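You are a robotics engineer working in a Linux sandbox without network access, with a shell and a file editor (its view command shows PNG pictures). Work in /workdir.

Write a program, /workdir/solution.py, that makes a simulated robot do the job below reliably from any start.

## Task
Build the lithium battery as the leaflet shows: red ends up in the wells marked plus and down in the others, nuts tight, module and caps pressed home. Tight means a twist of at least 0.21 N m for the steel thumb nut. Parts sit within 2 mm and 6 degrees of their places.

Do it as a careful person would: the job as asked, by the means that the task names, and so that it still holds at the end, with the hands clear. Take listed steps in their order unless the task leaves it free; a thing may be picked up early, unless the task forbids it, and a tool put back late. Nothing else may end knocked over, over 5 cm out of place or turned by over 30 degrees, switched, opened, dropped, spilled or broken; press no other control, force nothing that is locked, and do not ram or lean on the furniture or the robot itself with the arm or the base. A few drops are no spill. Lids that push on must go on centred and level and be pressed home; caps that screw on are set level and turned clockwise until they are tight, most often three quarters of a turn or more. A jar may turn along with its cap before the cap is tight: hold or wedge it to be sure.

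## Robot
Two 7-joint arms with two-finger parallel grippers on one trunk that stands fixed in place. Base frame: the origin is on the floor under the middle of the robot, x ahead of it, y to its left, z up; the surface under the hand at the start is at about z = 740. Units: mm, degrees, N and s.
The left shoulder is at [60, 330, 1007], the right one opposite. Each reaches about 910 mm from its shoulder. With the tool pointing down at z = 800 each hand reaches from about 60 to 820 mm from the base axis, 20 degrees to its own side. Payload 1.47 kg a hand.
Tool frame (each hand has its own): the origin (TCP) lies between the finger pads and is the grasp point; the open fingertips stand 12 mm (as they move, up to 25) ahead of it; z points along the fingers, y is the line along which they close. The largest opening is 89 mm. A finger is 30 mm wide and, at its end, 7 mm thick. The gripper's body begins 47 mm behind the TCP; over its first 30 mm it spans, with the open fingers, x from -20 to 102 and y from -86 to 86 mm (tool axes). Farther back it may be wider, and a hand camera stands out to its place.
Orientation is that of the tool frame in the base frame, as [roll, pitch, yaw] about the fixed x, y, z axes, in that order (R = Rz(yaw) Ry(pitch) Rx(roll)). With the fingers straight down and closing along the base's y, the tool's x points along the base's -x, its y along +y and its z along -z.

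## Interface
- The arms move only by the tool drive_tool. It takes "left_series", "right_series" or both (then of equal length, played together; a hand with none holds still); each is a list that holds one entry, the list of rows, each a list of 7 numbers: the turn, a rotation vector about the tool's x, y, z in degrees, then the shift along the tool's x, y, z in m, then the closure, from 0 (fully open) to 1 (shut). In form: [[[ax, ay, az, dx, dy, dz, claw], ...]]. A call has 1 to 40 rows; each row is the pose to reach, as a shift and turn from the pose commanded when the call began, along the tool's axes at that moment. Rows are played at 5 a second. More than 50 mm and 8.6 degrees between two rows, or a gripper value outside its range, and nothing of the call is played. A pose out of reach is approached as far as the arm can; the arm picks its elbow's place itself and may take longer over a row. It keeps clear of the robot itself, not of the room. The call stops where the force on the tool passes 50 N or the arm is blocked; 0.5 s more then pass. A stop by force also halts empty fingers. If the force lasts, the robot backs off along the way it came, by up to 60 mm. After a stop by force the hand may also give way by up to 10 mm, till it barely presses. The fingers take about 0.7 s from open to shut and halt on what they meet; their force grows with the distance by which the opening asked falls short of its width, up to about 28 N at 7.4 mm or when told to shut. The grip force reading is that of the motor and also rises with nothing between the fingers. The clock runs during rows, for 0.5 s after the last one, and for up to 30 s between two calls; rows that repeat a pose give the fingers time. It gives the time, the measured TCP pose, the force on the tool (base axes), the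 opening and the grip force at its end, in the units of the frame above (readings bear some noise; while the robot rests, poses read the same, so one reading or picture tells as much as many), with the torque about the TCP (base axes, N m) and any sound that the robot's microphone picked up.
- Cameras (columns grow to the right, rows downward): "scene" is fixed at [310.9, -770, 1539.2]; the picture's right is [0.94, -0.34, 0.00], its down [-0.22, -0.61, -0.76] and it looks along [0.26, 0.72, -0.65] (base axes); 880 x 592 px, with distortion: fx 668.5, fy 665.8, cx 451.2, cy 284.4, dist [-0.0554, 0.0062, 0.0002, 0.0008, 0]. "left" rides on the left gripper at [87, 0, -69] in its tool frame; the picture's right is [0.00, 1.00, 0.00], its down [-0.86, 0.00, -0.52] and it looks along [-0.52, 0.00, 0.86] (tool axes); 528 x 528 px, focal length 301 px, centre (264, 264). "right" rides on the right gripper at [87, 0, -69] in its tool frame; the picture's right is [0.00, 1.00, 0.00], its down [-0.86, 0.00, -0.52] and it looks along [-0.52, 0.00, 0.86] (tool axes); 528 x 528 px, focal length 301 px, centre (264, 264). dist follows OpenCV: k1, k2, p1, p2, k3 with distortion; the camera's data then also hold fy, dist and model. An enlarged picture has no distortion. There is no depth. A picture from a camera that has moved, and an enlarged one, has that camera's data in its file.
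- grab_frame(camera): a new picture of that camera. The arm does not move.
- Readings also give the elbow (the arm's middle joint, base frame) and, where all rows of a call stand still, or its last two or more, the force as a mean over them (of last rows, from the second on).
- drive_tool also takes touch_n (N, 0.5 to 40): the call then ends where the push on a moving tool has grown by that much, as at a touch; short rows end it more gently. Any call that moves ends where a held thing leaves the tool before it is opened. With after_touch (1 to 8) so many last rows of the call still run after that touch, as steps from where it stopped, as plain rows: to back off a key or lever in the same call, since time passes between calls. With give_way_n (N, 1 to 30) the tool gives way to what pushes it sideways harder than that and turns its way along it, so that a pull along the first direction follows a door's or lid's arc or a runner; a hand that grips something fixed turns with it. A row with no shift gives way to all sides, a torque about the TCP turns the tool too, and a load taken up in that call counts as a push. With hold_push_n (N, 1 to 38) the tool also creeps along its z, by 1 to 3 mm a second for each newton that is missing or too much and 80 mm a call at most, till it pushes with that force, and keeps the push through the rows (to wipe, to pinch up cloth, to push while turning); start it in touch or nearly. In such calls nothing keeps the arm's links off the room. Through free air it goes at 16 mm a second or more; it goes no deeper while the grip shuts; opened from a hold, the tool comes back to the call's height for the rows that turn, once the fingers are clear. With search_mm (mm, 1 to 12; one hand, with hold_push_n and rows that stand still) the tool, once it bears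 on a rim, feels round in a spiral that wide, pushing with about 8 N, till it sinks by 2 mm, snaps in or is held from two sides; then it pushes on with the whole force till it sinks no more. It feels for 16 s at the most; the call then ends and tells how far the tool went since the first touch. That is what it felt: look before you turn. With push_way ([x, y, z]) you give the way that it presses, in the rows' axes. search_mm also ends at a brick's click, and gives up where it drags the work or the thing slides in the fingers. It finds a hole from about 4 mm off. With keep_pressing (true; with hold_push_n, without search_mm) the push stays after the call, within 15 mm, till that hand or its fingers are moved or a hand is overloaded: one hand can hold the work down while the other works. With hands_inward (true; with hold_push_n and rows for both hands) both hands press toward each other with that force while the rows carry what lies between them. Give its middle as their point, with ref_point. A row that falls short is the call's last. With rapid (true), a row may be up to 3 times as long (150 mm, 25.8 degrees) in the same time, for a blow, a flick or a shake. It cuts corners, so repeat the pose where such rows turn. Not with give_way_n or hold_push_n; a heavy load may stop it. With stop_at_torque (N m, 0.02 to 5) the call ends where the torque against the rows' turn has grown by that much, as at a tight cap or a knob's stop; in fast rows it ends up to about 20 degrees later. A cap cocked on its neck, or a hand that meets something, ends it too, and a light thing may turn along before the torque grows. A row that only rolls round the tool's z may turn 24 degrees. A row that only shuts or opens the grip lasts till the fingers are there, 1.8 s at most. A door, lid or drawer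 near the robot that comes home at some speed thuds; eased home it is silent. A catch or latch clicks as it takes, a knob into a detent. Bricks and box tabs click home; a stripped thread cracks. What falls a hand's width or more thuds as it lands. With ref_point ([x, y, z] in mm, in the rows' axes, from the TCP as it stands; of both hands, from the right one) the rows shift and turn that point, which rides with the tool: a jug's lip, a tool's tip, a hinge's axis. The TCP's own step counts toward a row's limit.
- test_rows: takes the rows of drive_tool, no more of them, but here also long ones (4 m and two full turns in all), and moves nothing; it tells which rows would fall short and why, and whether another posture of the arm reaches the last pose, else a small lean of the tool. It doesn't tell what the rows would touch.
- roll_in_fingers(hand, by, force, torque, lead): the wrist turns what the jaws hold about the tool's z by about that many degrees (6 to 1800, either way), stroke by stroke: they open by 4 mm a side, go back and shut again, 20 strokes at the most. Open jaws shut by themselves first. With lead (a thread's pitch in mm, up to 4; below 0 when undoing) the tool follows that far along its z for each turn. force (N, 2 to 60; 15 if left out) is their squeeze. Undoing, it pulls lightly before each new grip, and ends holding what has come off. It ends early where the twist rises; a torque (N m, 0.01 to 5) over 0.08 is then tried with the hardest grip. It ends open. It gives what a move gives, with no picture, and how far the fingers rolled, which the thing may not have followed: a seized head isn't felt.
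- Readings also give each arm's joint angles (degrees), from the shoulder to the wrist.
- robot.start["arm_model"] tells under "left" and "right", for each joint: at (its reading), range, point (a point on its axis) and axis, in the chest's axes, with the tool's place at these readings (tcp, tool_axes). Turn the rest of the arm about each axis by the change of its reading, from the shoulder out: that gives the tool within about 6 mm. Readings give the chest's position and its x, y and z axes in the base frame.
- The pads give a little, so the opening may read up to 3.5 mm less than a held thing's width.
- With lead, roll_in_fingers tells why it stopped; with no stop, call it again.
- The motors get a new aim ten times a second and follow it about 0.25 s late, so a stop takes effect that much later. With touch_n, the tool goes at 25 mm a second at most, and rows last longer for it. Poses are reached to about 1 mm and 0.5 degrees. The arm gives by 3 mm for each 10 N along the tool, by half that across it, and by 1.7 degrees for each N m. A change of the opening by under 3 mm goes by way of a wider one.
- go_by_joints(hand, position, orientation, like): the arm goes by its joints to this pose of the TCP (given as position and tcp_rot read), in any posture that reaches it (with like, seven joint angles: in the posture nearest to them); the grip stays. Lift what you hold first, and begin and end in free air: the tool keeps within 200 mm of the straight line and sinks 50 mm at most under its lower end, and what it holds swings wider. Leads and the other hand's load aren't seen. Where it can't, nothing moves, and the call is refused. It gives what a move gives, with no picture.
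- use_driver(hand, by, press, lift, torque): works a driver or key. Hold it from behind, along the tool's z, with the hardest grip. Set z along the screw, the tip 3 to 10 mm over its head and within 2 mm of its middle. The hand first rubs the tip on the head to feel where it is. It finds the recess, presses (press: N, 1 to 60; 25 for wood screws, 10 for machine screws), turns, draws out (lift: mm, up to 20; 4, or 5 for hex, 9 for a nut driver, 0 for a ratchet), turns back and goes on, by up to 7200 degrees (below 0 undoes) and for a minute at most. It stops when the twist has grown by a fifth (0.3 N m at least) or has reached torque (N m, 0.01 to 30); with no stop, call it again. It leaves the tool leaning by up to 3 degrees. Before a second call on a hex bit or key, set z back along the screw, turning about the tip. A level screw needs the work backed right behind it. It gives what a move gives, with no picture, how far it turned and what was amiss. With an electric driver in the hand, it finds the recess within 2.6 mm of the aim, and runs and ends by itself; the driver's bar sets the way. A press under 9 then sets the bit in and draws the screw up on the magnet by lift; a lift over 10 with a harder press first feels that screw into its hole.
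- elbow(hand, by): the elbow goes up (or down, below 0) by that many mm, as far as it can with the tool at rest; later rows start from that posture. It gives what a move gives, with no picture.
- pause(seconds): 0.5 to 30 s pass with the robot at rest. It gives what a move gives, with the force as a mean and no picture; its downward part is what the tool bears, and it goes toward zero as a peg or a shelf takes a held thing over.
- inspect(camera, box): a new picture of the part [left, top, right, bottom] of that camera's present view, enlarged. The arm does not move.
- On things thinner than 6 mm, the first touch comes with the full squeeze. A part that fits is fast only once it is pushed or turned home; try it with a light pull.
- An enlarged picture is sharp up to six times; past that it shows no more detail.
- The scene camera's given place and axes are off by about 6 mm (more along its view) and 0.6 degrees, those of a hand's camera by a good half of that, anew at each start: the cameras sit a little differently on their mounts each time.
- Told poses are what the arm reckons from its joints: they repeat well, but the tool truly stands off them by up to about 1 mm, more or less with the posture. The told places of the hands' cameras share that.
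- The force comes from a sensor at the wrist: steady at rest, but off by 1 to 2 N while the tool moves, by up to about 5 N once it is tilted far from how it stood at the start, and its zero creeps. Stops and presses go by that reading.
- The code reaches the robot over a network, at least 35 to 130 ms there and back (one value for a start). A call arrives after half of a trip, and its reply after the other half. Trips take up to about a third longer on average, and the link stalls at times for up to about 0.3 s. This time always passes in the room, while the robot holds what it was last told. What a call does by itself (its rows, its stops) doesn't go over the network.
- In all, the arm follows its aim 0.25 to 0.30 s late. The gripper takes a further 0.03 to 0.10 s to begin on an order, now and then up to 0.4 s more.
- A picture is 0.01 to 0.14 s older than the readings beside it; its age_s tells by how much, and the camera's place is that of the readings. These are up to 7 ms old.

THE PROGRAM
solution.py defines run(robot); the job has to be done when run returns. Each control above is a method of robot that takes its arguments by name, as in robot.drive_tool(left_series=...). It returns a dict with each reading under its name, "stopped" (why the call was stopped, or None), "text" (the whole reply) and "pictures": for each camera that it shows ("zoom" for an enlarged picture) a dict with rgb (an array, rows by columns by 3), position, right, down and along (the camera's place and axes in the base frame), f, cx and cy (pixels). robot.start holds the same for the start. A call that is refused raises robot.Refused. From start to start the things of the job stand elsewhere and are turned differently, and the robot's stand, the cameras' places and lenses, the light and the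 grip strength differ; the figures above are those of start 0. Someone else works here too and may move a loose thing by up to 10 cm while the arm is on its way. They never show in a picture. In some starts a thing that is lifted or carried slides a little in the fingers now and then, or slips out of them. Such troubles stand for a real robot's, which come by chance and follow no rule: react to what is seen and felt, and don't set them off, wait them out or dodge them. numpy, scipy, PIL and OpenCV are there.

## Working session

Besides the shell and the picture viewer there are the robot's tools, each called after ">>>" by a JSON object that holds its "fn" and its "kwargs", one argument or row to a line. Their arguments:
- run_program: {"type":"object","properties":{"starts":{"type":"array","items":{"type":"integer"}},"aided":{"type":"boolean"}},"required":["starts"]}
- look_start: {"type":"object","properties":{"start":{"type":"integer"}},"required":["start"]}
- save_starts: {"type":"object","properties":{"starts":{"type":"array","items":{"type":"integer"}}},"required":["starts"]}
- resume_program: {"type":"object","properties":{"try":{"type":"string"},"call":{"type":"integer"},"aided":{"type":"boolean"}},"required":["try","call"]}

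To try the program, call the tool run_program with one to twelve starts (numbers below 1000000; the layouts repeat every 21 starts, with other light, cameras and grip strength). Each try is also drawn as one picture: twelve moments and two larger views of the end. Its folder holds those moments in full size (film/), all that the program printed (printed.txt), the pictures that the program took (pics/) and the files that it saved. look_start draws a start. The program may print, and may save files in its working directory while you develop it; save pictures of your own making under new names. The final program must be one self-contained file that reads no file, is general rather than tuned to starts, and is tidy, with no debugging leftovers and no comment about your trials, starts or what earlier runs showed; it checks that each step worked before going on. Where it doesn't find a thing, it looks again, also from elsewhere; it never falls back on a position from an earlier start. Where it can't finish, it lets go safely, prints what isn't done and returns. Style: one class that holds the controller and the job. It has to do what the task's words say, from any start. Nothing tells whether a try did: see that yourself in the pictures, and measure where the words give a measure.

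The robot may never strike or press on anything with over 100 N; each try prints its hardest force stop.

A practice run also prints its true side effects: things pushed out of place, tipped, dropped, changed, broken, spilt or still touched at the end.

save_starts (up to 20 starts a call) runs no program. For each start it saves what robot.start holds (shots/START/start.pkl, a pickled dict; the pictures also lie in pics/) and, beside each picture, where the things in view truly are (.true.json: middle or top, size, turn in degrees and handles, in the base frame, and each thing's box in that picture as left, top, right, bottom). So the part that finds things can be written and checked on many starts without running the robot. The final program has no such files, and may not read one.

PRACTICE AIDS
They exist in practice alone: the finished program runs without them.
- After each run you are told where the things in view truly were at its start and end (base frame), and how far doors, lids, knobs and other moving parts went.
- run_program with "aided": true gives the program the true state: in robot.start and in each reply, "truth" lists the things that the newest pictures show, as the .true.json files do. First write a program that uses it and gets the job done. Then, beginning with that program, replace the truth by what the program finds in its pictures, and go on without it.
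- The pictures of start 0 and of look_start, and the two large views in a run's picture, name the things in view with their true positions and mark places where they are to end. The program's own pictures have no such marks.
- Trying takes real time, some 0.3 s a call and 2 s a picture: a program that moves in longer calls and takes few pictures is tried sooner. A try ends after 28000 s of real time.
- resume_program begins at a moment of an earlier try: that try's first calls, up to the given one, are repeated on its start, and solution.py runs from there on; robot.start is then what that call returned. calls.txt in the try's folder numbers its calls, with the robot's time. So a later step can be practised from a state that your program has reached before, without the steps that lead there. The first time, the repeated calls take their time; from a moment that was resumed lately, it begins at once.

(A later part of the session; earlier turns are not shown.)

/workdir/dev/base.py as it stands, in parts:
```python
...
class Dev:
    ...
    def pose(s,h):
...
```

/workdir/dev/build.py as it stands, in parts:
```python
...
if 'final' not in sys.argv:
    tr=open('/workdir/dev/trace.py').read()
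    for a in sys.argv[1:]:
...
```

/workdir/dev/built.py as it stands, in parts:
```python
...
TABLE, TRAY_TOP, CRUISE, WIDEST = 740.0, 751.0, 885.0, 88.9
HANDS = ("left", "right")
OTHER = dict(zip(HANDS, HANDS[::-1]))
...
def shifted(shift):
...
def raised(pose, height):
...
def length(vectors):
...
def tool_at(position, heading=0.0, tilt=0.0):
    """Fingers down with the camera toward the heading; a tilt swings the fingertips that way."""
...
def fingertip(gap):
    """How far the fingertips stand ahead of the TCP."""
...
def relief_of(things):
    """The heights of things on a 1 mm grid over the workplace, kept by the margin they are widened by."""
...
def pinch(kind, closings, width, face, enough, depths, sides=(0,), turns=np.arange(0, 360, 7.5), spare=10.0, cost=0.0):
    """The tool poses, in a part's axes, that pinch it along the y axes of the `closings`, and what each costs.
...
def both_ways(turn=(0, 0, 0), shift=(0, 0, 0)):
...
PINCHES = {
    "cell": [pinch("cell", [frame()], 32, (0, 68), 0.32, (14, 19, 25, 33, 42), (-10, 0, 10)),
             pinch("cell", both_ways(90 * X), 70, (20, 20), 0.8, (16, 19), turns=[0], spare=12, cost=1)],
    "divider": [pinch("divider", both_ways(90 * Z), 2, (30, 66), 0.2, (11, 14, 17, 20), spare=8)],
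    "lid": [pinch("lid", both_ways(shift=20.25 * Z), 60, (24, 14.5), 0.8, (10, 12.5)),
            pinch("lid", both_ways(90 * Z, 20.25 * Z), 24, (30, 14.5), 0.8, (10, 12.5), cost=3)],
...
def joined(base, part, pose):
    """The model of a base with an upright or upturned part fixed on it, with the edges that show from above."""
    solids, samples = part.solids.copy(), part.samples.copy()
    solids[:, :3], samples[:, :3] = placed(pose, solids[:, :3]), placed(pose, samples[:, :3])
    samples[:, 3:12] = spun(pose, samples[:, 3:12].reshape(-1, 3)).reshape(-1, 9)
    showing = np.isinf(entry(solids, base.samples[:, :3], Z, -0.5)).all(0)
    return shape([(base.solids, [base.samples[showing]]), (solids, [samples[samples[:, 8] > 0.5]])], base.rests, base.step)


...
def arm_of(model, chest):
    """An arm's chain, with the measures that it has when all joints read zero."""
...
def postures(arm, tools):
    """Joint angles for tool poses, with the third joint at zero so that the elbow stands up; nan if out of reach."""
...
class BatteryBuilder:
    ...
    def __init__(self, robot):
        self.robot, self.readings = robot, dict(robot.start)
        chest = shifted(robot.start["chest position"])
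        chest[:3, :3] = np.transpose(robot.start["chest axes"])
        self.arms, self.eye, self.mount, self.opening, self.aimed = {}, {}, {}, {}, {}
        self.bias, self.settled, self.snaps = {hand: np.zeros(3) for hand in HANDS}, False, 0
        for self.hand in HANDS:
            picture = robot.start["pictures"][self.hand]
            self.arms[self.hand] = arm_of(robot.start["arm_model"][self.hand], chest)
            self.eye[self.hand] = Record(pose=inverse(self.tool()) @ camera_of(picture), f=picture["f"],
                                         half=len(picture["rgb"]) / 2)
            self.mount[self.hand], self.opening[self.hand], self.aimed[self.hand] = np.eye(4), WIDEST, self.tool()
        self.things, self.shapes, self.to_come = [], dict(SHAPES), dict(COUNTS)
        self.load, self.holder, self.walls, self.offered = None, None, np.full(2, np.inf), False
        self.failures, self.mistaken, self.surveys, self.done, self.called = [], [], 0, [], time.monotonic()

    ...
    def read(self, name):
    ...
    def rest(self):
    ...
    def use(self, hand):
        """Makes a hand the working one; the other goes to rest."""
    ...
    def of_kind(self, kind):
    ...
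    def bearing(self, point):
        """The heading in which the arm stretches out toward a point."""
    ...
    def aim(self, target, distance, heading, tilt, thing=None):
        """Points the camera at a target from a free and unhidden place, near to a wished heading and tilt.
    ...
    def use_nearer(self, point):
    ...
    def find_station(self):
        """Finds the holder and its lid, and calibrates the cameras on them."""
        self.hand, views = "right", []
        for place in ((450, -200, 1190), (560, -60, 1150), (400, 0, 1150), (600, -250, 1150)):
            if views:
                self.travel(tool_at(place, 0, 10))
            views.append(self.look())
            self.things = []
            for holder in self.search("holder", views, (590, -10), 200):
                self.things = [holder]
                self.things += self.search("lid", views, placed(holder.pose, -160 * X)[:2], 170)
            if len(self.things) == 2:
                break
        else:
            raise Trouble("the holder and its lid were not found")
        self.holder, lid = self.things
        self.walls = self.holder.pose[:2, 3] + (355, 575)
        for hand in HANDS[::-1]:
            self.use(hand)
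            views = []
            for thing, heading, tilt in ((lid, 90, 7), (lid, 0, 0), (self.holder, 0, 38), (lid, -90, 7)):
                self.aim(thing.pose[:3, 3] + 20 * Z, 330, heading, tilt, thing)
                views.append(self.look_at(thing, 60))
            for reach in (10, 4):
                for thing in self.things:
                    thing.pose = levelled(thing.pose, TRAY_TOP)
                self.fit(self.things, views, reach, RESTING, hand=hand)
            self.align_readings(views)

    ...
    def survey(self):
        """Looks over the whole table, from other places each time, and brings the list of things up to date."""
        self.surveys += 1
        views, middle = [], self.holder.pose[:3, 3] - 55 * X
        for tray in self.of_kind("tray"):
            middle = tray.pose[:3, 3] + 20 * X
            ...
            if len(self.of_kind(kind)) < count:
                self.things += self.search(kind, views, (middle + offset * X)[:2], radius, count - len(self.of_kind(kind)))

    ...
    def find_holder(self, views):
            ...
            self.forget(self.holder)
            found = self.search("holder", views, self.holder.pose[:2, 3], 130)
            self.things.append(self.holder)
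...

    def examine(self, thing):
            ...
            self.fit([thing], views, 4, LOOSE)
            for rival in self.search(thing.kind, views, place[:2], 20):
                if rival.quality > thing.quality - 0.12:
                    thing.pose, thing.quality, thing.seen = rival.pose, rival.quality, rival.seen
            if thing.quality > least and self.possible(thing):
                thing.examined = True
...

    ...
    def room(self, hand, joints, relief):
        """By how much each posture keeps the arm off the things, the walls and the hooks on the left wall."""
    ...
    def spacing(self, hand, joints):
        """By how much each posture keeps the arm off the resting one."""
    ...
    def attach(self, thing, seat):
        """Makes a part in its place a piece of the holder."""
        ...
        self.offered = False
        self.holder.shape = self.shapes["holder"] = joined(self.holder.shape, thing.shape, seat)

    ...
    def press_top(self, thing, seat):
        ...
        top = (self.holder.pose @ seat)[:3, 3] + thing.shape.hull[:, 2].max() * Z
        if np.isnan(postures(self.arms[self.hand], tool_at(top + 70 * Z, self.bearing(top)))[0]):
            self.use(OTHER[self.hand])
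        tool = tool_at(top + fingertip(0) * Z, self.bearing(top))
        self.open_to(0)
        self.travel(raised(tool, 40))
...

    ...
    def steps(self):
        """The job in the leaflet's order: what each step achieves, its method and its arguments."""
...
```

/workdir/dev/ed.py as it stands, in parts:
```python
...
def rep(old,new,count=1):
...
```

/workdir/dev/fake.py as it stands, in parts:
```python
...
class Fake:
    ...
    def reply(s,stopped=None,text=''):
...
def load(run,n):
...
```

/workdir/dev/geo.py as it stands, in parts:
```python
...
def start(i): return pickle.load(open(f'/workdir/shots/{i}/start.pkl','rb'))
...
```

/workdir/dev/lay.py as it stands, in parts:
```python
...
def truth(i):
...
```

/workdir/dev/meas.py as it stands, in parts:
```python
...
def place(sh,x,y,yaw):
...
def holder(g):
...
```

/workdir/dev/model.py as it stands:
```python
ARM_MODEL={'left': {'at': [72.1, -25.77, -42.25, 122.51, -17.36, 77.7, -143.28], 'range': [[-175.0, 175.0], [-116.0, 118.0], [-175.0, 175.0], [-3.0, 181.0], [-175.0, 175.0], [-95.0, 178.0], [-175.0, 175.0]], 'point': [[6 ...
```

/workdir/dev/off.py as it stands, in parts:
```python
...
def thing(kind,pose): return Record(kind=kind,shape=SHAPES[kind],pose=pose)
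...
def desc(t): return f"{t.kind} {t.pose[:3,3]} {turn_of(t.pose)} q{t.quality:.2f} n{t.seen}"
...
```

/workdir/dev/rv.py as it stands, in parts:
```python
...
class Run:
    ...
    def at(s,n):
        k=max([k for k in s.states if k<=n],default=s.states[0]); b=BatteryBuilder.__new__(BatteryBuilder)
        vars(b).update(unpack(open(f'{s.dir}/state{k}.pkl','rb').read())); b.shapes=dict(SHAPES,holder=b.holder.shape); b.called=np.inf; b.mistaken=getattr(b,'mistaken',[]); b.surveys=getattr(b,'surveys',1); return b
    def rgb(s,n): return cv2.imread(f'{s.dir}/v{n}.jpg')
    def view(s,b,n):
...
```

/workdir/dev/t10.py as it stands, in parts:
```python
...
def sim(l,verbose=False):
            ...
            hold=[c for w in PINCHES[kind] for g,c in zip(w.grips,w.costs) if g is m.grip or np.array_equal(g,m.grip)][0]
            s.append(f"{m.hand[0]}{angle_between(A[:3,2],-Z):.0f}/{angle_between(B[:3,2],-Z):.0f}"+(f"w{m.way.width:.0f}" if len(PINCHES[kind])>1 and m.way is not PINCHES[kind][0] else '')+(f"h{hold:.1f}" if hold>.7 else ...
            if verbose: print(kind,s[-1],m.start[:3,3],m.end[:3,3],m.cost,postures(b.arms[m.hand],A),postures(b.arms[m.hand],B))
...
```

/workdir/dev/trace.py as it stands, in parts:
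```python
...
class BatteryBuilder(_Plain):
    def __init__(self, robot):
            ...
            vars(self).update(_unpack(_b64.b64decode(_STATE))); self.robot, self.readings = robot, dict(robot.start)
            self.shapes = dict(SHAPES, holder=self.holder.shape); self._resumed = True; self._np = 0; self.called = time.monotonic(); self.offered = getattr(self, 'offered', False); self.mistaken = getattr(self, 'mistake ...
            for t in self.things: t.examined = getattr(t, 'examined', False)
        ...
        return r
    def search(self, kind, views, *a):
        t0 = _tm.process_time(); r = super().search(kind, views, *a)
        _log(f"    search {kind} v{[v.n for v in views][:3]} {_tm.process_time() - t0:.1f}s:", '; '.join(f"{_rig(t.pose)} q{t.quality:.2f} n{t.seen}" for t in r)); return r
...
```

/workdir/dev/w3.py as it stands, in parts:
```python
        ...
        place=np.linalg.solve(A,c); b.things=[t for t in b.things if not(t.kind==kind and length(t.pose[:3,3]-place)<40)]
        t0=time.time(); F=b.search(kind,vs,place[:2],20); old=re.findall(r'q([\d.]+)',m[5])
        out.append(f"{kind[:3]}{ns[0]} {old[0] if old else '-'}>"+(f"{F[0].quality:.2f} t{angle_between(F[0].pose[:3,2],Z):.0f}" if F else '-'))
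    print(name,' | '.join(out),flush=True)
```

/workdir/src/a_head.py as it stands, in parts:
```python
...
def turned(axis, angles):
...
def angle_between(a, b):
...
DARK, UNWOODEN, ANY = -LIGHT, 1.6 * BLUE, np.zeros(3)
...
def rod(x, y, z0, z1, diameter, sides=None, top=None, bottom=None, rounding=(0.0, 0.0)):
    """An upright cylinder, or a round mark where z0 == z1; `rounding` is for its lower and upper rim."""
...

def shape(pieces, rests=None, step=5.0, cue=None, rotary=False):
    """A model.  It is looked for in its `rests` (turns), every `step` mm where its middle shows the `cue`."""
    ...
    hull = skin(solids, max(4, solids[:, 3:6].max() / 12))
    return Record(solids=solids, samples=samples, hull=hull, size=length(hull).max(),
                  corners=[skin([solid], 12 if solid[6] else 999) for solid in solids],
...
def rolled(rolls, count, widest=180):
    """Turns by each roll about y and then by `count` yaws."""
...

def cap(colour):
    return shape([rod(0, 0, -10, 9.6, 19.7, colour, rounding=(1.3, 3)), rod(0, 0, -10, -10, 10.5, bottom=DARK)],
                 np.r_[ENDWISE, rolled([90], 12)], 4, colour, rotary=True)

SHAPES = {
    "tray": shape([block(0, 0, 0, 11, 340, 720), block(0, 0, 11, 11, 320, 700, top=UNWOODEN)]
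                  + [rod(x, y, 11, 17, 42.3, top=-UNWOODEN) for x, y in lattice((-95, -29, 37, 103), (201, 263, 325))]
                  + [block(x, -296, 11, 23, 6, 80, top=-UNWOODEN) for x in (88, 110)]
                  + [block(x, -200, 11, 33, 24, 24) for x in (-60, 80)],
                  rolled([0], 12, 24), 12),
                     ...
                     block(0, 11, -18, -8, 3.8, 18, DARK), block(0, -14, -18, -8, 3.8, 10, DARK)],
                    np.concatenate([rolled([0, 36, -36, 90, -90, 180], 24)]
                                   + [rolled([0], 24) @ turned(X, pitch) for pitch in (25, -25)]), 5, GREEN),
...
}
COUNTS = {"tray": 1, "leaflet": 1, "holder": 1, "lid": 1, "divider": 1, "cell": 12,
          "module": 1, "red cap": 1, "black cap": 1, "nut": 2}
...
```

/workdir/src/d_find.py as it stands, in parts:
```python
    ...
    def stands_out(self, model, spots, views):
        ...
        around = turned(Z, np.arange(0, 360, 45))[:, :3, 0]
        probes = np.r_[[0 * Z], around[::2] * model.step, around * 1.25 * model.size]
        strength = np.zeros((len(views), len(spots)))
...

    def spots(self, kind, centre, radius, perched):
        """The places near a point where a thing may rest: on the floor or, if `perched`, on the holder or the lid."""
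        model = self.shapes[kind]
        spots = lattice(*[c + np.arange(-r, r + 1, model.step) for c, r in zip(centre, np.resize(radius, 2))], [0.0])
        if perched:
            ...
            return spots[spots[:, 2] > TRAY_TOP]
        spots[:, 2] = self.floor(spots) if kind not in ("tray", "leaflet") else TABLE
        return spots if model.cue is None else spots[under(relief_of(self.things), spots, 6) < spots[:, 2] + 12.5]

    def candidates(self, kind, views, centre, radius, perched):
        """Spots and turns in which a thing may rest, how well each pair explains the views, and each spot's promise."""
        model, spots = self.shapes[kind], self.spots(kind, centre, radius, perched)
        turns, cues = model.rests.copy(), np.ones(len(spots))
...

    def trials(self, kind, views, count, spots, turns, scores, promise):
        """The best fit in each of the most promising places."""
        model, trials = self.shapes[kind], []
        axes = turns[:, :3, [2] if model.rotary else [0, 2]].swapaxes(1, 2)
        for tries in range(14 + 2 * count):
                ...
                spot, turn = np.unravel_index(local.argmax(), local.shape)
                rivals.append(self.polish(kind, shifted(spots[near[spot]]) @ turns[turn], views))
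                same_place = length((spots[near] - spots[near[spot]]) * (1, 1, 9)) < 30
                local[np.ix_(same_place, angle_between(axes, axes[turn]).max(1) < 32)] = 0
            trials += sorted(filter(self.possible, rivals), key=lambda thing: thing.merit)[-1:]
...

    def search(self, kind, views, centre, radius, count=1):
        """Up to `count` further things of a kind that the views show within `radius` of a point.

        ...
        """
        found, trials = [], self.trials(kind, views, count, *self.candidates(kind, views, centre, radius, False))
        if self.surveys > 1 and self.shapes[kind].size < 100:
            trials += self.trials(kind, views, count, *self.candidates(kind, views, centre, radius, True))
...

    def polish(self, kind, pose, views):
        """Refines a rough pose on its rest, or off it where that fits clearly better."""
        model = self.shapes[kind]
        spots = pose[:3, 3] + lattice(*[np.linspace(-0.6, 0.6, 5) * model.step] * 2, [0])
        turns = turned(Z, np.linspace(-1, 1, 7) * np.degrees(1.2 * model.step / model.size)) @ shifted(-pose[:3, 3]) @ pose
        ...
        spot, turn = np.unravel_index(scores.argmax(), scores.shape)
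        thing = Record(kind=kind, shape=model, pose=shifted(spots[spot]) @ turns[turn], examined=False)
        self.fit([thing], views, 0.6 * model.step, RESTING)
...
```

View /workdir/view/a.png

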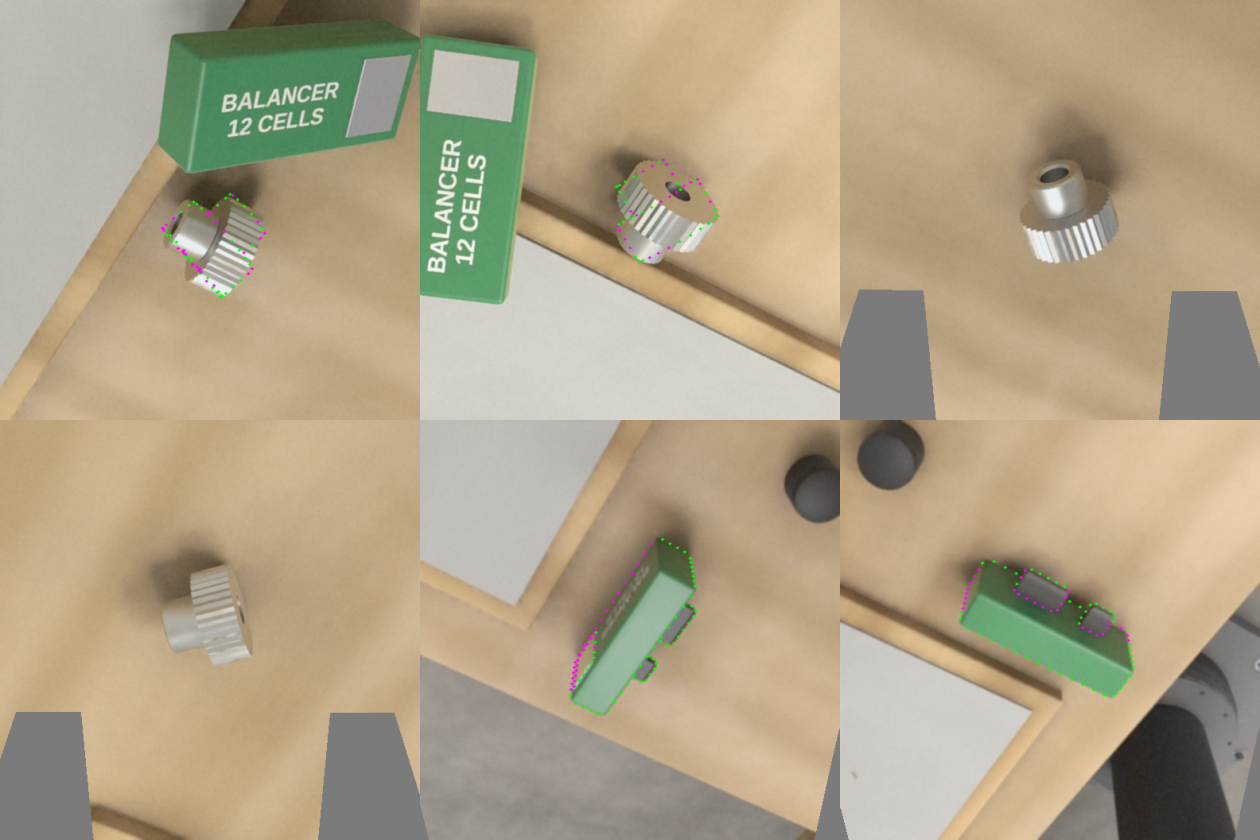

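```bash
cd /workdir/dev; cat > e2.py <<'E'
from ed import *
rep('''def shape(pieces, rests=None, step=5.0, cue=None, rotary=False):''','''def shape(kind, pieces, rests, step, cue=None, rotary=False):''')
rep('return Record(solids=solids, samples=samples,','return Record(kind=kind, solids=solids, samples=samples,')
rep('''def cap(colour):
    return shape([rod(0, 0, -10, 9.6, 19.7, colour, rounding=(1.3, 3)), rod(0, 0, -10, -10, 10.5, bottom=DARK)],''',
'''def cap(kind, colour):
    return shape(kind, [rod(0, 0, -10, 9.6, 19.7, colour, rounding=(1.3, 3)), rod(0, 0, -10, -10, 10.5, bottom=DARK)],''')
s=open('/workdir/src/a_head.py').read()
import re
a=s.index('SHAPES = {'); e=s.index('COUNTS = {')
blk=s[a:e]
blk=re.sub(r'    "([a-z ]+)": shape\(',lambda m:f'    shape("{m[1]}",\n          ',blk)
blk=re.sub(r'    "([a-z ]+)": cap\(',lambda m:f'    cap("{m[1]}", ',blk)
blk=blk.replace('SHAPES = {','SHAPES = {model.kind: model for model in (').replace('\n}\n','\n)}\n')
out=[];ind=None
for l in blk.split('\n'):
    if l.startswith('           '):
        l=' '*(10 if l.strip().startswith(('+ [','rolled(','np.r_[','np.concatenate')) else 11)+l.strip()
    out.append(l)
s=s[:a]+'\n'.join(out)+s[e:]
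open('/workdir/src/a_head.py','w').write(s)
rep('''    return shape([(base.solids, [base.samples[showing]]), (solids, [samples[samples[:, 8] > 0.5]])], base.rests, base.step)''',
'''    pieces = (base.solids, [base.samples[showing]]), (solids, [samples[samples[:, 8] > 0.5]])
    return shape(base.kind, pieces, base.rests, base.step)


def refined(model):
    """The model with half the steps between the places and turns in which it is looked for."""
    rests = np.r_[model.rests, turned(Z, 15) @ model.rests]
    return Record(**{**vars(model), "rests": rests, "step": model.step / 2})''')
s=open('/workdir/src/d_find.py').read()
for a,b in [('def spots(self, kind, centre','def spots(self, model, centre'),('''        model = self.shapes[kind]
        spots = lattice''','        spots = lattice'),('if kind not in ("tray", "leaflet")','if model.kind not in ("tray", "leaflet")'),
('def candidates(self, kind,','def candidates(self, model,'),('model, spots = self.shapes[kind], self.spots(kind, centre, radius, perched)','spots = self.spots(model, centre, radius, perched)'),
('def trials(self, kind,','def trials(self, model,'),('model, trials = self.shapes[kind], []\n        axes = turns[:, :3, [2] if model.rotary else [0, 2]].swapaxes(1, 2)','trials, axes = [], turns[:, :3, [2] if model.rotary else [0, 2]].swapaxes(1, 2)'),
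('self.polish(kind,','self.polish(model,'),('.max(1) < 32)]','.max(1) < min(9 * model.step, 32))]'),
('def search(self, kind,','def search(self, model,'),('self.trials(kind, views, count, *self.candidates(kind,','self.trials(model, views, count, *self.candidates(model,'),('self.shapes[kind].size','model.size'),
('def polish(self, kind,','def polish(self, model,'),('''        model = self.shapes[kind]
        spots = pose''','        spots = pose'),('Record(kind=kind, shape=model','Record(kind=model.kind, shape=model'),('further things of a kind that','further things like the model that')]:
    assert a in s,a; s=s.replace(a,b)
open('/workdir/src/d_find.py','w').write(s)
rep('self.search("holder", views, (590, -10), 200)','self.search(SHAPES["holder"], views, (590, -10), 200)')
rep('self.search("lid", views,','self.search(SHAPES["lid"], views,')
rep('self.search(kind, views, (middle','self.search(SHAPES[kind], views, (middle')
rep('self.search("holder", views, self.holder.pose','self.search(self.holder.shape, views, self.holder.pose')
rep('self.holder.shape = self.shapes["holder"] = joined','self.holder.shape = joined')
rep('self.things, self.shapes, self.to_come = [], dict(SHAPES), dict(COUNTS)','self.things, self.to_come = [], dict(COUNTS)')
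rep('''            for rival in self.search(thing.kind, views, place[:2], 20):
                if rival.quality > thing.quality - 0.12:
                    thing.pose, thing.quality, thing.seen = rival.pose, rival.quality, rival.seen
''','''            rivals = self.search(thing.shape, views, place[:2], 20) + self.search(refined(thing.shape), views, place[:2], 20)
            for rival in sorted(rivals, key=lambda rival: rival.quality)[-1:]:
                if rival.quality > thing.quality - 0.12:
                    thing.pose, thing.quality, thing.seen = rival.pose, rival.quality, rival.seen
''')
E
python3 e2.py; grep -n "self.shapes" ../src/*.py; sed -n '/^SHAPES = /,/^COUNTS/p' ../src/a_head.py
python3 - <<'E'
s=open('/workdir/dev/trace.py').read()
s=s.replace("def search(self, kind, views, *a):\n        t0 = _tm.process_time(); r = super().search(kind, views, *a)","def search(self, model, views, *a):\n        kind = model.kind + '+' * (model.step < 3.5); t0 = _tm.process_time(); r = super().search(model, views, *a)")
s=s.replace("self.shapes = dict(SHAPES, holder=self.holder.shape);","self.holder.shape.kind = 'holder';")
open('/workdir/dev/trace.py','w').write(s)
s=open('/workdir/dev/rv.py').read()
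s=s.replace("b.shapes=dict(SHAPES,holder=b.holder.shape);","b.shapes=dict(SHAPES,holder=b.holder.shape); b.holder.shape.kind='holder';"); open('/workdir/dev/rv.py','w').write(s)
s=open('/workdir/dev/w3.py').read()
s=s.replace("F=b.search(kind,vs,place[:2],20);","F=b.search(SHAPES[kind],vs,place[:2],20); t0=time.time(); G=b.search(refined(SHAPES[kind]),vs,place[:2],20); dt=time.time()-t0;").replace("if F else '-'))","if F else '-')+(f\"/{G[0].quality:.2f} t{angle_between(G[0].pose[:3,2],Z):.0f}\" if G else '/-')+f' {dt:.0f}s')")
open('/workdir/dev/w3.py','w').write(s)
E
python3 -c "import off"; (python3 w3.py 023_5 023_6 023_0 023_3 023_11 023_12 > /tmp/a.txt &  sleep 3; python3 w3.py 023_18 023_14 023_2 023_13 023_17 > /tmp/b.txt; wait; cat /tmp/a.txt /tmp/b.txt)
```

```text
SHAPES = {model.kind: model for model in (
    shape("tray",
          [block(0, 0, 0, 11, 340, 720), block(0, 0, 11, 11, 320, 700, top=UNWOODEN)]
          + [rod(x, y, 11, 17, 42.3, top=-UNWOODEN) for x, y in lattice((-95, -29, 37, 103), (201, 263, 325))]
          + [block(x, -296, 11, 23, 6, 80, top=-UNWOODEN) for x in (88, 110)]
          + [block(x, -200, 11, 33, 24, 24) for x in (-60, 80)],
          rolled([0], 12, 24), 12),
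    shape("leaflet",
          [([], block(0, 0, 0, 320, 4, 410, UNWOODEN)[1])]
          + [block(0, 0, z, z + 20, 4, 410) for z in range(0, 320, 20)], rolled([30], 10, 25), 16),
    shape("holder",
          [block(0, 0, 0, 6, 116, 310, DARK), block(-36, -136, 6, 6, 36, 30, top=RED),
           block(0, 0, 6, WELL_FLOOR, 106, 240)]
          + [block(x, 0, 6, 27.5, 3.5, 240) for x in (-51.25, -14.75, 14.75, 51.25)]
          + [block(x, y, 6, 27.5, 40, 7) for x, y in lattice((33, -33), np.linspace(-120, 120, 7))]
          + [block(0, y, 6, 40, 12, 16) for y in (98, -98)]
          + [rod(0, y, 6, STUD_TOP, 8) for y in (STUD_Y, -STUD_Y)]
          + [sign for well in WELLS for sign in well_signs(*well)],
          rolled([0], 20, 50), 7),
    shape("lid",
          [block(0, 0, 8, 13, 106, 310, DARK), block(0, 0, 13, CONNECTOR_TOP, 24, 60, top=LIGHT),
           block(0, 11, CONNECTOR_TOP, CONNECTOR_TOP, 4.2, 18.2, top=DARK),
           block(0, -14, CONNECTOR_TOP, CONNECTOR_TOP, 4.2, 10.2, top=DARK),
           rod(-33, -98, 13, 14.5, 28, top=RED), rod(-33, 98, 13, 14.5, 28, top=ANY)]
          + [block(x, 0, 0, 8, 2, 310) for x in (52, -52)]
          + [block(x, y, 14, 14, 16, 56, top=LIGHT) for x, y in ((33, 80), (33, 0), (33, -80), (-33, 40), (-33, -40))]
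          + [rod(0, y, 13, 13, 9.6, top=DARK) for y in (STUD_Y, -STUD_Y)]
          + [rod(x, y, 14.5, 30, 9, ANY, rounding=(0, 1.2)) for x, y in TERMINALS.values()],
          rolled([0], 60), 8, LIGHT),
    shape("divider",
          [block(0, 0, -33, 33, 2, 200, YELLOW)], rolled([0], 60, 90), 5, YELLOW),
    shape("cell",
          [rod(0, 0, -35, 26.5, 32.2, BLUE, rounding=(1.1, 0)), rod(0, 0, 26.5, 34.8, 32.5, RED, rounding=(0, 0.9)),
           rod(0, 0, 35.3, 35.3, 12.8, top=-RED), rod(0, 0, -35.3, -35.3, 27.5, bottom=ANY)],
          np.r_[ENDWISE, rolled([90], 20)], 6, BLUE, rotary=True),
    shape("module",
          [block(0, 0, -8, 8, 29.6, 67.6, GREEN, rounding=1.2), block(0, -22, 8, 8, 22.2, 16.2, top=-GREEN),
           block(0, 11, -18, -8, 3.8, 18, DARK), block(0, -14, -18, -8, 3.8, 10, DARK)],
          np.concatenate([rolled([0, 36, -36, 90, -90, 180], 24)]
          + [rolled([0], 24) @ turned(X, pitch) for pitch in (25, -25)]), 5, GREEN),
    cap("red cap", RED),
    cap("black cap", DARK),
    shape("nut",
          [rod(0, 0, -1, 11, 27.2, ANY, top=ANY), rod(0, 0, -11, -1, 16, ANY, bottom=ANY),
           rod(0, 0, 11, 11, 8.6, top=DARK), rod(0, 0, -11, -11, 8.6, bottom=DARK)],
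          np.r_[ENDWISE, rolled([90, 65], 12)], 4, ANY, rotary=True),
)}
COUNTS = {"tray": 1, "leaflet": 1, "holder": 1, "lid": 1, "divider": 1, "cell": 12,
023_5 nut79 1.00>0.98 t0/0.98 t0 1s | nut85 0.60>0.87 t90/0.88 t90 1s | nut132 0.49>0.92 t90/0.92 t90 1s | nut179 0.46>0.92 t90/0.92 t90 1s | nut226 0.91>0.91 t90/0.91 t90 1s | nut271 0.96>0.95 t0/0.94 t0 1s | mod298 1.00>0.97 t36/0.97 t36 1s | mod322 0.96>0.94 t36/0.94 t36 1s | bla354 1.00>1.00 t0/1.00 t0 1s | red387 1.00>1.00 t0/1.00 t0 0s
023_6 nut78 0.92>0.93 t0/0.93 t0 1s | nut84 0.50>0.87 t90/0.86 t90 1s | nut131 0.53>0.89 t88/0.82 t90 1s | nut178 0.45>0.86 t90/0.85 t90 1s | nut226 0.55>0.87 t90/0.87 t90 1s | nut272 0.50>0.86 t90/0.85 t90 1s
023_0 nut79 0.96>0.95 t0/0.96 t0 1s | nut85 0.88>0.84 t180/0.85 t180 1s | nut133 0.51>0.81 t90/0.81 t90 1s | nut156 0.99>0.95 t0/0.98 t0 1s | mod183 0.96>0.94 t36/0.94 t36 1s | bla218 1.00>1.00 t0/1.00 t0 0s | red251 0.96>0.95 t180/0.95 t180 0s | red277 0.94>0.94 t92/0.94 t92 0s | red300 1.00>1.00 t0/1.00 t0 0s
023_3 nut75 0.95>0.96 t1/0.96 t1 1s | nut81 0.87>0.86 t180/0.88 t180 1s | nut128 0.97>0.97 t1/0.98 t0 1s | nut175 0.93>0.93 t180/0.94 t180 1s | nut203 0.54>0.94 t90/0.95 t90 1s | nut230 ->0.90 t90/0.90 t90 1s | nut254 0.95>0.93 t0/0.84 t0 1s | mod281 0.81>0.73 t90/0.72 t90 1s | mod307 0.73>0.69 t90/0.66 t90 1s | mod339 0.92>0.91 t36/0.90 t36 1s | bla371 1.00>1.00 t0/1.00 t0 0s | red404 1.00>1.00 t0/1.00 t0 0s
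023_11 nut76 0.97>0.94 t0/0.95 t0 1s | nut82 0.90>0.88 t0/0.88 t0 1s | mod131 0.94>0.89 t36/0.89 t36 1s | bla164 0.78>0.95 t0/1.00 t0 1s | red197 0.93>0.99 t89/1.00 t89 0s | red223 0.87>0.83 t90/0.81 t90 0s | red246 1.00>1.00 t0/1.00 t0 0s
023_12 nut78 0.92>0.91 t0/0.92 t0 1s | nut84 0.89>0.89 t0/0.89 t0 1s | mod133 1.00>0.98 t0/0.98 t0 1s | bla166 0.89>0.91 t90/0.91 t90 1s | bla190 1.00>1.00 t0/1.00 t0 0s | red222 1.00>1.00 t0/1.00 t0 0s
023_18 nut78 0.94>0.94 t0/0.95 t0 1s | nut84 0.46>0.78 t90/0.78 t90 1s | nut131 0.47>0.82 t90/0.82 t90 1s | nut178 0.56>0.83 t90/0.82 t90 1s | nut226 0.49>0.89 t90/0.89 t90 1s | nut272 0.50>0.86 t90/0.86 t90 1s
023_14 nut78 0.54>0.92 t70/0.81 t65 1s | nut93 0.92>0.57 t65/0.91 t90 1s | nut119 ->-/0.84 t90 1s | nut151 1.00>0.98 t0/0.98 t0 1s | nut200 ->0.79 t65/0.79 t65 1s | nut247 ->-/- 1s | nut292 0.49>0.85 t65/0.85 t65 1s | nut324 0.98>0.97 t0/0.97 t0 1s | mod351 1.00>1.00 t31/1.00 t31 1s | bla384 1.00>1.00 t0/1.00 t0 1s | red417 1.00>1.00 t0/1.00 t0 0s
023_2 nut78 0.97>0.92 t0/0.90 t0 1s | nut84 0.79>0.77 t65/0.79 t65 1s | nut129 0.94>0.92 t0/0.90 t0 1s | mod156 0.91>0.80 t0/0.80 t0 2s | bla189 0.73>1.00 t0/1.00 t0 0s | bla248 0.50>-/- 1s | bla292 ->-/- 0s | bla336 ->-/- 1s | bla380 ->-/- 0s
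023_13 nut75 0.98>0.98 t0/0.98 t0 1s | nut81 0.99>0.98 t0/0.97 t0 1s | nut109 0.96>0.98 t0/0.96 t0 1s | mod159 0.91>0.87 t36/0.87 t36 1s | mod183 0.98>0.95 t36/0.95 t36 1s | bla215 1.00>1.00 t0/1.00 t0 0s | red248 0.86>0.98 t94/0.86 t90 0s | red272 1.00>1.00 t0/1.00 t0 0s
023_17 nut78 0.82>0.82 t0/0.84 t0 1s | nut84 0.93>0.94 t0/0.95 t0 1s | nut130 0.90>0.91 t0/0.90 t0 1s | nut156 0.96>0.96 t0/0.97 t0 1s | nut201 0.91>0.93 t0/0.91 t0 1s | mod228 0.92>0.85 t180/0.85 t180 1s | mod256 0.65>0.60 t90/0.60 t90 1s | mod288 0.98>0.96 t36/0.95 t36 1s | bla320 1.00>1.00 t0/1.00 t0 0s | red353 1.00>1.00 t0/1.00 t0 0s
```

```bash
cd /workdir/dev; cat > u7.py <<'E'
"""redo the first survey's searches offline"""
from rv import *
import re
for name in sys.argv[1:]:
    s=int(name.split('_')[1]); r=Run(name); b=r.at(0); b.surveys=1
    n0=int(re.search(r'search tray v\[(\d+)',open(r.dir+'/trace.txt').read())[1]); ns=[n for n in sorted(r.views) if n>=n0][:20]; views=[r.view(b,n) for n in ns]; old=list(b.things); out=[]
    b.things=[t for t in old if t.kind in ('holder','lid')]; middle=b.holder.pose[:3,3]-55*X
    pol=b.polish; log=[]
    def polish(*a): t=pol(*a); log.append(t); return t
    b.polish=polish
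    for kind,count in COUNTS.items():
        if kind in ('holder','lid'): continue
        offset, radius = {"tray": (-20, 130), "leaflet": (240, (90, 350))}.get(kind, (0, (270, 500)))
        log.clear(); t0=time.time(); F=b.search(SHAPES[kind],views,(middle+offset*X)[:2],radius,count); dt=time.time()-t0; b.things+=F
        ref=[np.array(t['centre']) for t in truth(s) if kind in t['name'].split()[-1]] if kind in ('nut','cell','divider') else [t.pose[:3,3] for t in old if t.kind==kind]
        e=[min([length(f.pose[:3,3]-p) for p in ref],default=-1) for f in F]
        junk=[t.quality for t in log if all(length(t.pose[:3,3]-f.pose[:3,3])>t.shape.size for f in F)]
        out.append(f"{kind[:3]} {dt:.0f}s {len(F)} q{min([f.quality for f in F],default=0):.2f} j{max(junk,default=0):.2f}"+(f" E{max(e):.0f}" if e and max(e)>4 else ''))
    print(name,'|'.join(out),flush=True)
E
cat > w5.py <<'E'
from rv import *
r=Run('023_2')
for n0 in (208,263,307):
    b=r.at(n0); b.surveys=2; b.holder.shape=joined(SHAPES['lid'],SHAPES['module'],shifted(35.5*Z)); b.things=[t for t in b.things if t.kind!='black cap']
    views=[r.view(b,n) for n in sorted(r.views) if n>=n0][:20]; t0=time.time()
    for p in (False,True): print(p,[desc(t)+f' m{t.merit:.0f}' for t in sorted(b.trials(SHAPES['black cap'],views,1,*b.candidates(SHAPES['black cap'],views,(480,-89),(270,500),p)),key=lambda t:-t.merit)[:3]],time.time()-t0)
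E
(python3 u7.py 023_5 023_6 023_0 023_3 > /tmp/a.txt &  sleep 3; python3 w5.py;  python3 u7.py 023_18 023_14 023_2 > /tmp/b.txt; wait; cat /tmp/a.txt /tmp/b.txt)
```

```text
False ['black cap [367.26 165.3  756.21] [-70.9   60.76  79.04] q0.66 n85 m16', 'black cap [388.28 119.67 760.66] [-14.91  89.1   14.91] q0.54 n146 m12', 'black cap [452.45 119.57 760.66] [-26.79  87.07  26.79] q0.55 n132 m12'] 9.778345108032227
True ['black cap [367.2   27.6  773.89] [-14.94  89.1   14.94] q0.93 n150 m110', 'black cap [394.62 -90.8  804.16] [-18.61  88.6   18.61] q0.46 n169 m8'] 12.981858253479004
False ['black cap [293.95 169.99 760.66] [ 31.13  86.04 -31.13] q0.63 n76 m12', 'black cap [426.62 174.72 756.52] [ 12.72  87.65 -12.82] q0.65 n68 m12', 'black cap [387.78 120.21 760.6 ] [  -0. -180.   -0.] q0.48 n209 m11'] 9.480363845825195
True ['black cap [367.17  27.53 773.69] [-15.29  89.06  15.29] q0.94 n124 m98'] 12.34223461151123
False ['black cap [490.56 234.   756.99] [-68.22  77.08  61.74] q0.66 n81 m15', 'black cap [388.65 119.3  760.66] [-12.22  89.4   12.22] q0.57 n108 m11', 'black cap [450.55 124.02 760.66] [ 46.99  80.82 -46.99] q0.62 n69 m10'] 8.788785696029663
True ['black cap [367.03  27.79 773.59] [-15.71  89.    15.71] q0.96 n121 m102', 'black cap [426.14  -0.8  773.94] [ 0.  0. -0.] q0.54 n128 m11'] 11.731140375137329
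023_5 tra 4s 1 q0.79 j0.00|lea 2s 1 q0.68 j0.00 E13|div 7s 1 q0.89 j0.25|cel 12s 12 q0.61 j0.43 E202|mod 9s 1 q0.90 j0.40|red 2s 1 q0.96 j0.37|bla 5s 1 q0.96 j0.63|nut 11s 2 q0.80 j0.61
023_6 tra 4s 1 q0.75 j0.00|lea 2s 1 q0.72 j0.00|div 7s 1 q0.74 j0.23|cel 11s 12 q0.61 j0.63|mod 10s 1 q0.87 j0.42|red 2s 1 q0.98 j0.34|bla 5s 1 q1.00 j0.80|nut 17s 2 q0.67 j0.67 E5
023_0 tra 4s 1 q0.77 j0.00|lea 2s 1 q0.74 j0.00|div 7s 1 q0.86 j0.21|cel 11s 12 q0.62 j0.40|mod 13s 1 q0.69 j0.41|red 2s 1 q1.00 j0.34|bla 5s 1 q1.00 j0.63|nut 17s 2 q0.68 j0.66
023_3 tra 4s 1 q0.76 j0.00|lea 2s 1 q0.75 j0.00|div 7s 1 q0.90 j0.21|cel 9s 12 q0.71 j0.36|mod 8s 1 q0.90 j0.42|red 2s 1 q1.00 j0.39|bla 4s 1 q1.00 j0.63|nut 9s 2 q0.80 j0.54
023_18 tra 5s 1 q0.72 j0.00|lea 2s 1 q0.75 j0.00|div 7s 1 q0.85 j0.15|cel 12s 12 q0.53 j0.33|mod 9s 1 q0.86 j0.43|red 2s 1 q0.92 j0.34|bla 5s 1 q0.92 j0.70|nut 10s 2 q0.75 j0.60
023_14 tra 5s 1 q0.77 j0.00|lea 2s 1 q0.74 j0.00|div 7s 1 q0.90 j0.13|cel 12s 12 q0.69 j0.35|mod 9s 1 q0.81 j0.32|red 2s 1 q1.00 j0.37|bla 5s 1 q1.00 j0.70|nut 17s 2 q0.62 j0.62 E9
023_2 tra 4s 1 q0.72 j0.00|lea 2s 1 q0.73 j0.00|div 7s 1 q0.88 j0.19|cel 12s 12 q0.69 j0.42|mod 9s 1 q0.84 j0.49|red 2s 1 q1.00 j0.32|bla 4s 1 q1.00 j0.68|nut 16s 2 q0.64 j0.56 E7
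```

```bash
cd /workdir/dev; cat t8.py | head -30; ls -la sv1.pkl svold/ | head -5; python3 - <<'E'
import pickle
for d in ('','svold/'):
    print([len(pickle.load(open(f'{d}sv{l}.pkl','rb'))) for l in range(21)])
E
```

```text
from tune import *
def surveyed(l):
    b=restore(l); b.things=[thing(*t) for t in pickle.load(open(f'/workdir/dev/sv{l}.pkl','rb'))]; return b
def overlays(b,D,t,half,n=190,k=2):
    out=[]
    for name,d in D.items():
        if name.startswith('right_zone') and 'full' not in name and crop(d,t.pose[:3,3],half*1.3) is not None:
            d=dict(d); v=mk(b,d); d['rgb']=show(b,v,[t])[:,:,::-1]; out.append((name[10],crop(d,t.pose[:3,3],half,n)))
    o={a:c for a,c in out}
    return [o.get(a,np.zeros((n,n,3),'B')) for a in '01']
if __name__=='__main__':
    ims=[]
    for l in (1,7,8,9,13,14,18,20,6,12,16,0):
        b=surveyed(l); ims+=overlays(b,data(l),b.of_kind('module')[0],50,220)
    for l,k in ((12,'black cap'),(11,'red cap'),(13,'red cap'),(1,'black cap')):
        b=surveyed(l); ims+=overlays(b,data(l),b.of_kind(k)[0],25,220)
    cv2.imwrite('/workdir/view/a.png',mont(ims,8))
-rw-r--r-- 1 agent agent 3830 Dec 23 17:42 sv1.pkl

svold/:
total 92
drwxr-xr-x 2 agent agent 4096 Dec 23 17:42 .
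[22, 22, 22, 22, 22, 22, 22, 22, 22, 22, 22, 22, 22, 22, 22, 22, 22, 22, 22, 22, 22]
[22, 22, 22, 22, 22, 22, 22, 22, 22, 22, 22, 22, 22, 22, 22, 21, 22, 22, 22, 22, 22]
```

```bash
cd /workdir/dev; cat fake.py
```

```text
"""kinematic smoke test: no vision, no physics"""
from rv import *
import built
class Fake:
    class Refused(Exception): pass
    def __init__(s,b): s.b=b; s.T={h:tool_of(b.arms[h],b.arms[h].rest) for h in HANDS}; s.gap={h:88.9 for h in HANDS}; s.n=0; s.m=0; s.q={}
    def reply(s,stopped=None,text=''):
        r=dict(stopped=stopped,text=text,time_s=s.n); s.n+=1
        for h in HANDS:
            r.update({h+'_position':s.T[h][:3,3],h+'_tcp_rot':Rotation.from_matrix(s.T[h][:3,:3]).as_euler('xyz',degrees=True),h+'_ft_force':[0,0,0],h+'_moment':[0,0,s.m],h+'_finger_gap':s.gap[h],h+'_joint angles':postures(s.b.arms[h],s.T[h])})
        return r
    def pause(s,seconds): return s.reply()
    def go_by_joints(s,hand,position,orientation,like):
        s.T[hand]=shifted(position); s.T[hand][:3,:3]=Rotation.from_euler('xyz',orientation,degrees=True).as_matrix(); return s.reply()
    def drive_tool(s,**k):
        import json; json.dumps(k)
        h=s.b.hand; rows=np.array(k[h+'_series'][0]); assert 1<=len(rows)<=40,len(rows)
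        d=np.diff(np.r_[np.zeros((1,7)),rows],axis=0); assert length(d[:,3:6]).max()<.05 and length(d[:,:3]).max()<(24 if not rows[:,:2].any() else 8.6),d
        s.T[h]=s.T[h]@frame(rows[-1,:3],rows[-1,3:6]*1000); s.gap[h]=max(88.9*(1-rows[-1,6]),getattr(s.b,'_w',0))
        s.m=s.m+.1 if rows[-1,2]==3 else 0
        return s.reply('stop' if k.get('touch_n')==3 or k.get("stop_at_torque")==.2 else None)
class B(BatteryBuilder):
    def look(s,*a): return None
    def follow(s,t,*a,**k): t.quality=1; t.seen=99; return True
    def examine(s,t): t.examined=True; return t
    def plan(s,*a,**k): m=super().plan(*a,**k); s._w=m.way.width; return m
    def gauge_nut(s,seat):
        c,g=super().gauge_nut(seat); s._g=4-getattr(s,'_g',0); return c,s._g
    def recover(s,t): raise RuntimeError(t)
    def find_station(s): pass
    def find_parts(s): pass
def load(run,n):
    r=Run(run); b=r.at(n); b.__class__=B; b.robot=Fake(b); b.readings=b.robot.reply(); b.bias={h:np.zeros(3) for h in HANDS}; b.aimed=dict(b.robot.T); from model import ARM_MODEL; b.arms={h:arm_of(ARM_MODEL[h],shifted(1007.1*Z)) for h in HANDS}; b.settled=True; b.offered=False; b.called=time.monotonic()
    for t in b.things: t.examined=False
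    b.snaps=0; return b
if __name__=='__main__':
    b=load('018',814); b.done=b.steps()[:24]; b.build(); print(b.done[24:],b.robot.n)
```

```bash
cd /workdir/dev; cat > t11.py <<'E'
"""kinematic run of the whole job on the surveyed layouts"""
from fake import *
from model import ARM_MODEL
class C(B):
    def examine(s,t):
        s.use_nearer(t.pose[:3,3])
        for w in ((50,0),(-50,0)): s.aim(t.pose[:3,3],250,*w,t)
        t.examined=True
    def plan(s,things,*a,**k):
        t0=time.time(); m=super().plan(things,*a,**k); kind=things[0].kind; A,E=m.start@m.grip,m.end@m.grip
        hold=[c for w in PINCHES[kind] for g,c in zip(w.grips,w.costs) if np.array_equal(g,m.grip)][0]
        txt=f"{m.hand[0]}{angle_between(A[:3,2],-Z):.0f}/{angle_between(E[:3,2],-Z):.0f}"+(f"w{m.way.width:.0f}" if m.way.width!=PINCHES[kind][0].width else '')+(f"h{hold:.1f}" if hold>.7 else '')
        s.picks+=1
        if txt not in ('l0/0','r0/0') or not m.final or s.out[-1:]==['>']: s.out+=[('' if s.out[-1:]==['>'] else ' '+('EARLY' if 'ahead' in k else '')+(kind[:3]+':')*(kind!='cell'))+txt]+['>']*(not m.final and 'ahead' not in k)
        return m
    def go(s,joints,tool=None):
        path=np.linspace(s.read('joint angles'),joints,20); s.worst=min(s.worst,s.room(s.hand,path,relief_of([])).min()); s.close=min(s.close,s.spacing(s.hand,path).min()); super().go(joints,tool)
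    def search(s,*a): return []
    def persist(s,step,*a):
        try: step(*a)
        except Trouble as t:
            s.out.append(f' !!{t}!!'); s.load=None
            if step.__name__=='bring': s.attach(s.of_kind(a[0])[0],a[1])
def ready(l):
    b=C.__new__(C); b.mount={h:np.eye(4) for h in HANDS}; b.things=[Record(kind=k,shape=SHAPES[k],pose=p,examined=False) for k,p in pickle.load(open(f'/workdir/dev/sv{l}.pkl','rb'))]
    b.arms={h:arm_of(ARM_MODEL[h],shifted(1007.1*Z)) for h in HANDS}; b.eye=Run('023_2').at(0).eye; b.robot=Fake(b); b.readings=b.robot.reply(); b.bias={h:np.zeros(3) for h in HANDS}; b.aimed=dict(b.robot.T)
    b.settled=True; b.offered=False; b.called=np.inf; b.snaps=0; b.hand='right'; b.opening={h:WIDEST for h in HANDS}; b.to_come=dict(COUNTS); b.load=None; b.holder=b.of_kind('holder')[0]
    b.walls=b.holder.pose[:2,3]+(355,575); b.failures=[]; b.mistaken=[]; b.surveys=0; b.done=[]; b.out=[]; b.picks=0; b.worst=b.close=999; return b
if __name__=='__main__':
  for l in map(int,sys.argv[1:]):
    b=ready(l); t0=time.time(); lid=b.of_kind('lid')[0]
    for hand in HANDS[::-1]:
        b.use(hand)
        for t,h,ti in ((lid, 90, 7), (lid, 0, 0), (b.holder, 0, 38), (lid, -90, 7)): b.aim(t.pose[:3,3]+20*Z,330,h,ti,t)
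    for _ in range(4): b.persist(b.survey)
    for name,*step in b.steps(): b.persist(*step)
    b.rest()
    print(l,b.holder.pose[:2,3].round(),b.picks,f'picks {time.time()-t0:.0f}s room {b.worst:.0f} space {b.close:.0f}',''.join(b.out),flush=True)
E
(python3 t11.py 7 10 13 2 20 > /tmp/a.txt 2>&1 &  sleep 3; python3 t11.py 15 17 6 18 16 > /tmp/b.txt 2>&1; wait; cat /tmp/a.txt /tmp/b.txt)
```

```text
7 [687. -89.] 22 picks 85s room 28 space 11  l15/15 r7/8 r7/8 r15/15 r15/15 l8/8 l8/8h0.8 l23/22 l22/23 l30/30 nut:r0/0>l0/0 nut:r8/8>r0/0 mod:r44/14w68h2.7>r36/0w68
10 [585. -88.] 20 picks 81s room 44 space 37  l8/8 l7/8 l15/15 l7/8 mod:r6/6w68h1.7>r29/8w68
13 [687.  13.] 21 picks 84s room 35 space 5  l15/15 l8/8 l30/30 l22/23 r22/22 r7/8 l7/8 l23/22 !!no way was found to bring the divider to its place!! lid:l8/8 nut:l15/15>l0/0 mod:r1/2w68>r44/8w68h1.5 !!the left hand cannot reach [687.  13. 930.]!! bla:r15/15 red:r30/60h2.2>r0/0
2 [533. -89.] 22 picks 144s room -4 space 44  l8/8 l6/8 l7/8h0.8 nut:r0/0h2.3 nut:r8/0h2.5>r60/30h2.1>r37/52>r0/0 mod:r8/8 bla:r7/8
20 [635.  62.] 20 picks 69s room 102 space 66  l15/15 l7/8 div:l8/8 mod:l12/46h5.5>l28/8w68 bla:r8/8
15 [684.  12.] 23 picks 99s room 2 space 9  EARLYmod:r31/14w68h2.7 l7/8 l15/15 r7/8 r15/15 r15/15 l25/60h0.9>r0/0 l7/8h0.8 l27/15>r45/45>r8/8 !!no way was found to bring the divider to its place!! lid:r8/8 nut:r0/0>l0/0 mod:r28/8w68 !!the left hand cannot reach [684.  12. 930.]!! bla:r15/15
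17 [686. -39.] 24 picks 108s room 11 space 53  l8/8 l15/15 l22/22 r7/8 r7/8 l8/8h0.8 l22/23 l27/60>r7/8h0.8 div:r8/8 nut:r0/0>l0/0 nut:r15/15>r0/0 mod:r45/45w68h5.9>r22/32w68h0.7>r29/8w68 bla:r8/8
6 [536. -88.] 21 picks 141s room -3 space 38  l7/8 l15/15>r60/30h0.9 l7/8>l45/45>l8/8 !!no way was found to bring the nut to its place!! mod:r18/0
18 [585.  12.] 23 picks 113s room 10 space 2  l7/8 l15/15>l30/60>l8/8 nut:r38/38>l0/0 nut:r34/52>r0/0 mod:r3/0
16 [485. -38.] 19 picks 65s room 19 space 13  l8/8h0.8 nut:r0/0h2.3 nut:r0/0h2.3 mod:r7/0w68 red:r8/8
```

```bash
cd /workdir/dev; cat > e3.py <<'E'
from ed import *
rep('''    "divider": [pinch("divider", both_ways(90 * Z), 2, (30, 66), 0.2, (11, 14, 17, 20), spare=8)],''',
'''    "divider": [pinch("divider", both_ways(90 * Z, aside * Y), 2, (30, 66), 0.2, (11, 14, 17, 20), spare=8, cost=abs(aside) / 6)
                for aside in (0, 25, -25, 50, -50)],''')
rep('''        if np.isnan(postures(self.arms[self.hand], tool_at(top + 70 * Z, self.bearing(top)))[0]):
            self.use(OTHER[self.hand])
        tool = tool_at(top + fingertip(0) * Z, self.bearing(top))
''','''        self.use_nearer(top)
        tools = tool_at(top, self.bearing(top), np.array([0, 8, 16, 24])) @ shifted(-fingertip(0) * Z)
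        tool = tools[np.isfinite(postures(self.arms[self.hand], raised(tools, 60))[:, 0]).argmax()]
        tool = raised(tool, 15 * abs(tool[2, 0]))
''')
E
python3 e3.py; python3 - <<'E'
from off import *
fix={5:[((555.7,-417.3,753.5),(-.02,-1,0))],6:[((272.8,-234.8,753.5),(-1,.01,0))],18:[((515,-367,753.5),(.03,-1,0))],14:[((393.5,-417.2,753.5),(0,-1,0))]}
for l,fs in fix.items():
    T=pickle.load(open(f'sv{l}.pkl','rb'))
    for p,a in fs:
        i=min((i for i,t in enumerate(T) if t[0]=='nut'),key=lambda i:length(T[i][1][:3,3]-p)); print(l,T[i][1][:3,3],T[i][1][:3,2])
        T[i]=('nut',shifted(p)@turned(Z,np.degrees(np.arctan2(a[1],a[0])))@turned(Y,90))
    pickle.dump(T,open(f'sv{l}.pkl','wb'))
E
(python3 t11.py 13 6 5 14 > /tmp/a.txt 2>&1 &  sleep 3; python3 t11.py 15 18 0 3 > /tmp/b.txt 2>&1; wait; cat /tmp/a.txt /tmp/b.txt)
```

```text
5 [ 564.84 -408.96  750.83] [ 0.04 -0.93  0.37]
6 [ 625.61 -235.95  761.99] [-0. -0.  1.]
18 [ 516.11 -367.06  754.52] [ 0.04 -1.    0.06]
14 [ 403.99 -408.15  752.63] [ 0.13 -0.9   0.42]
Still running in the background as job /tmp/bash_jobs.1000/daa2e8906532 (pid 10455).
```

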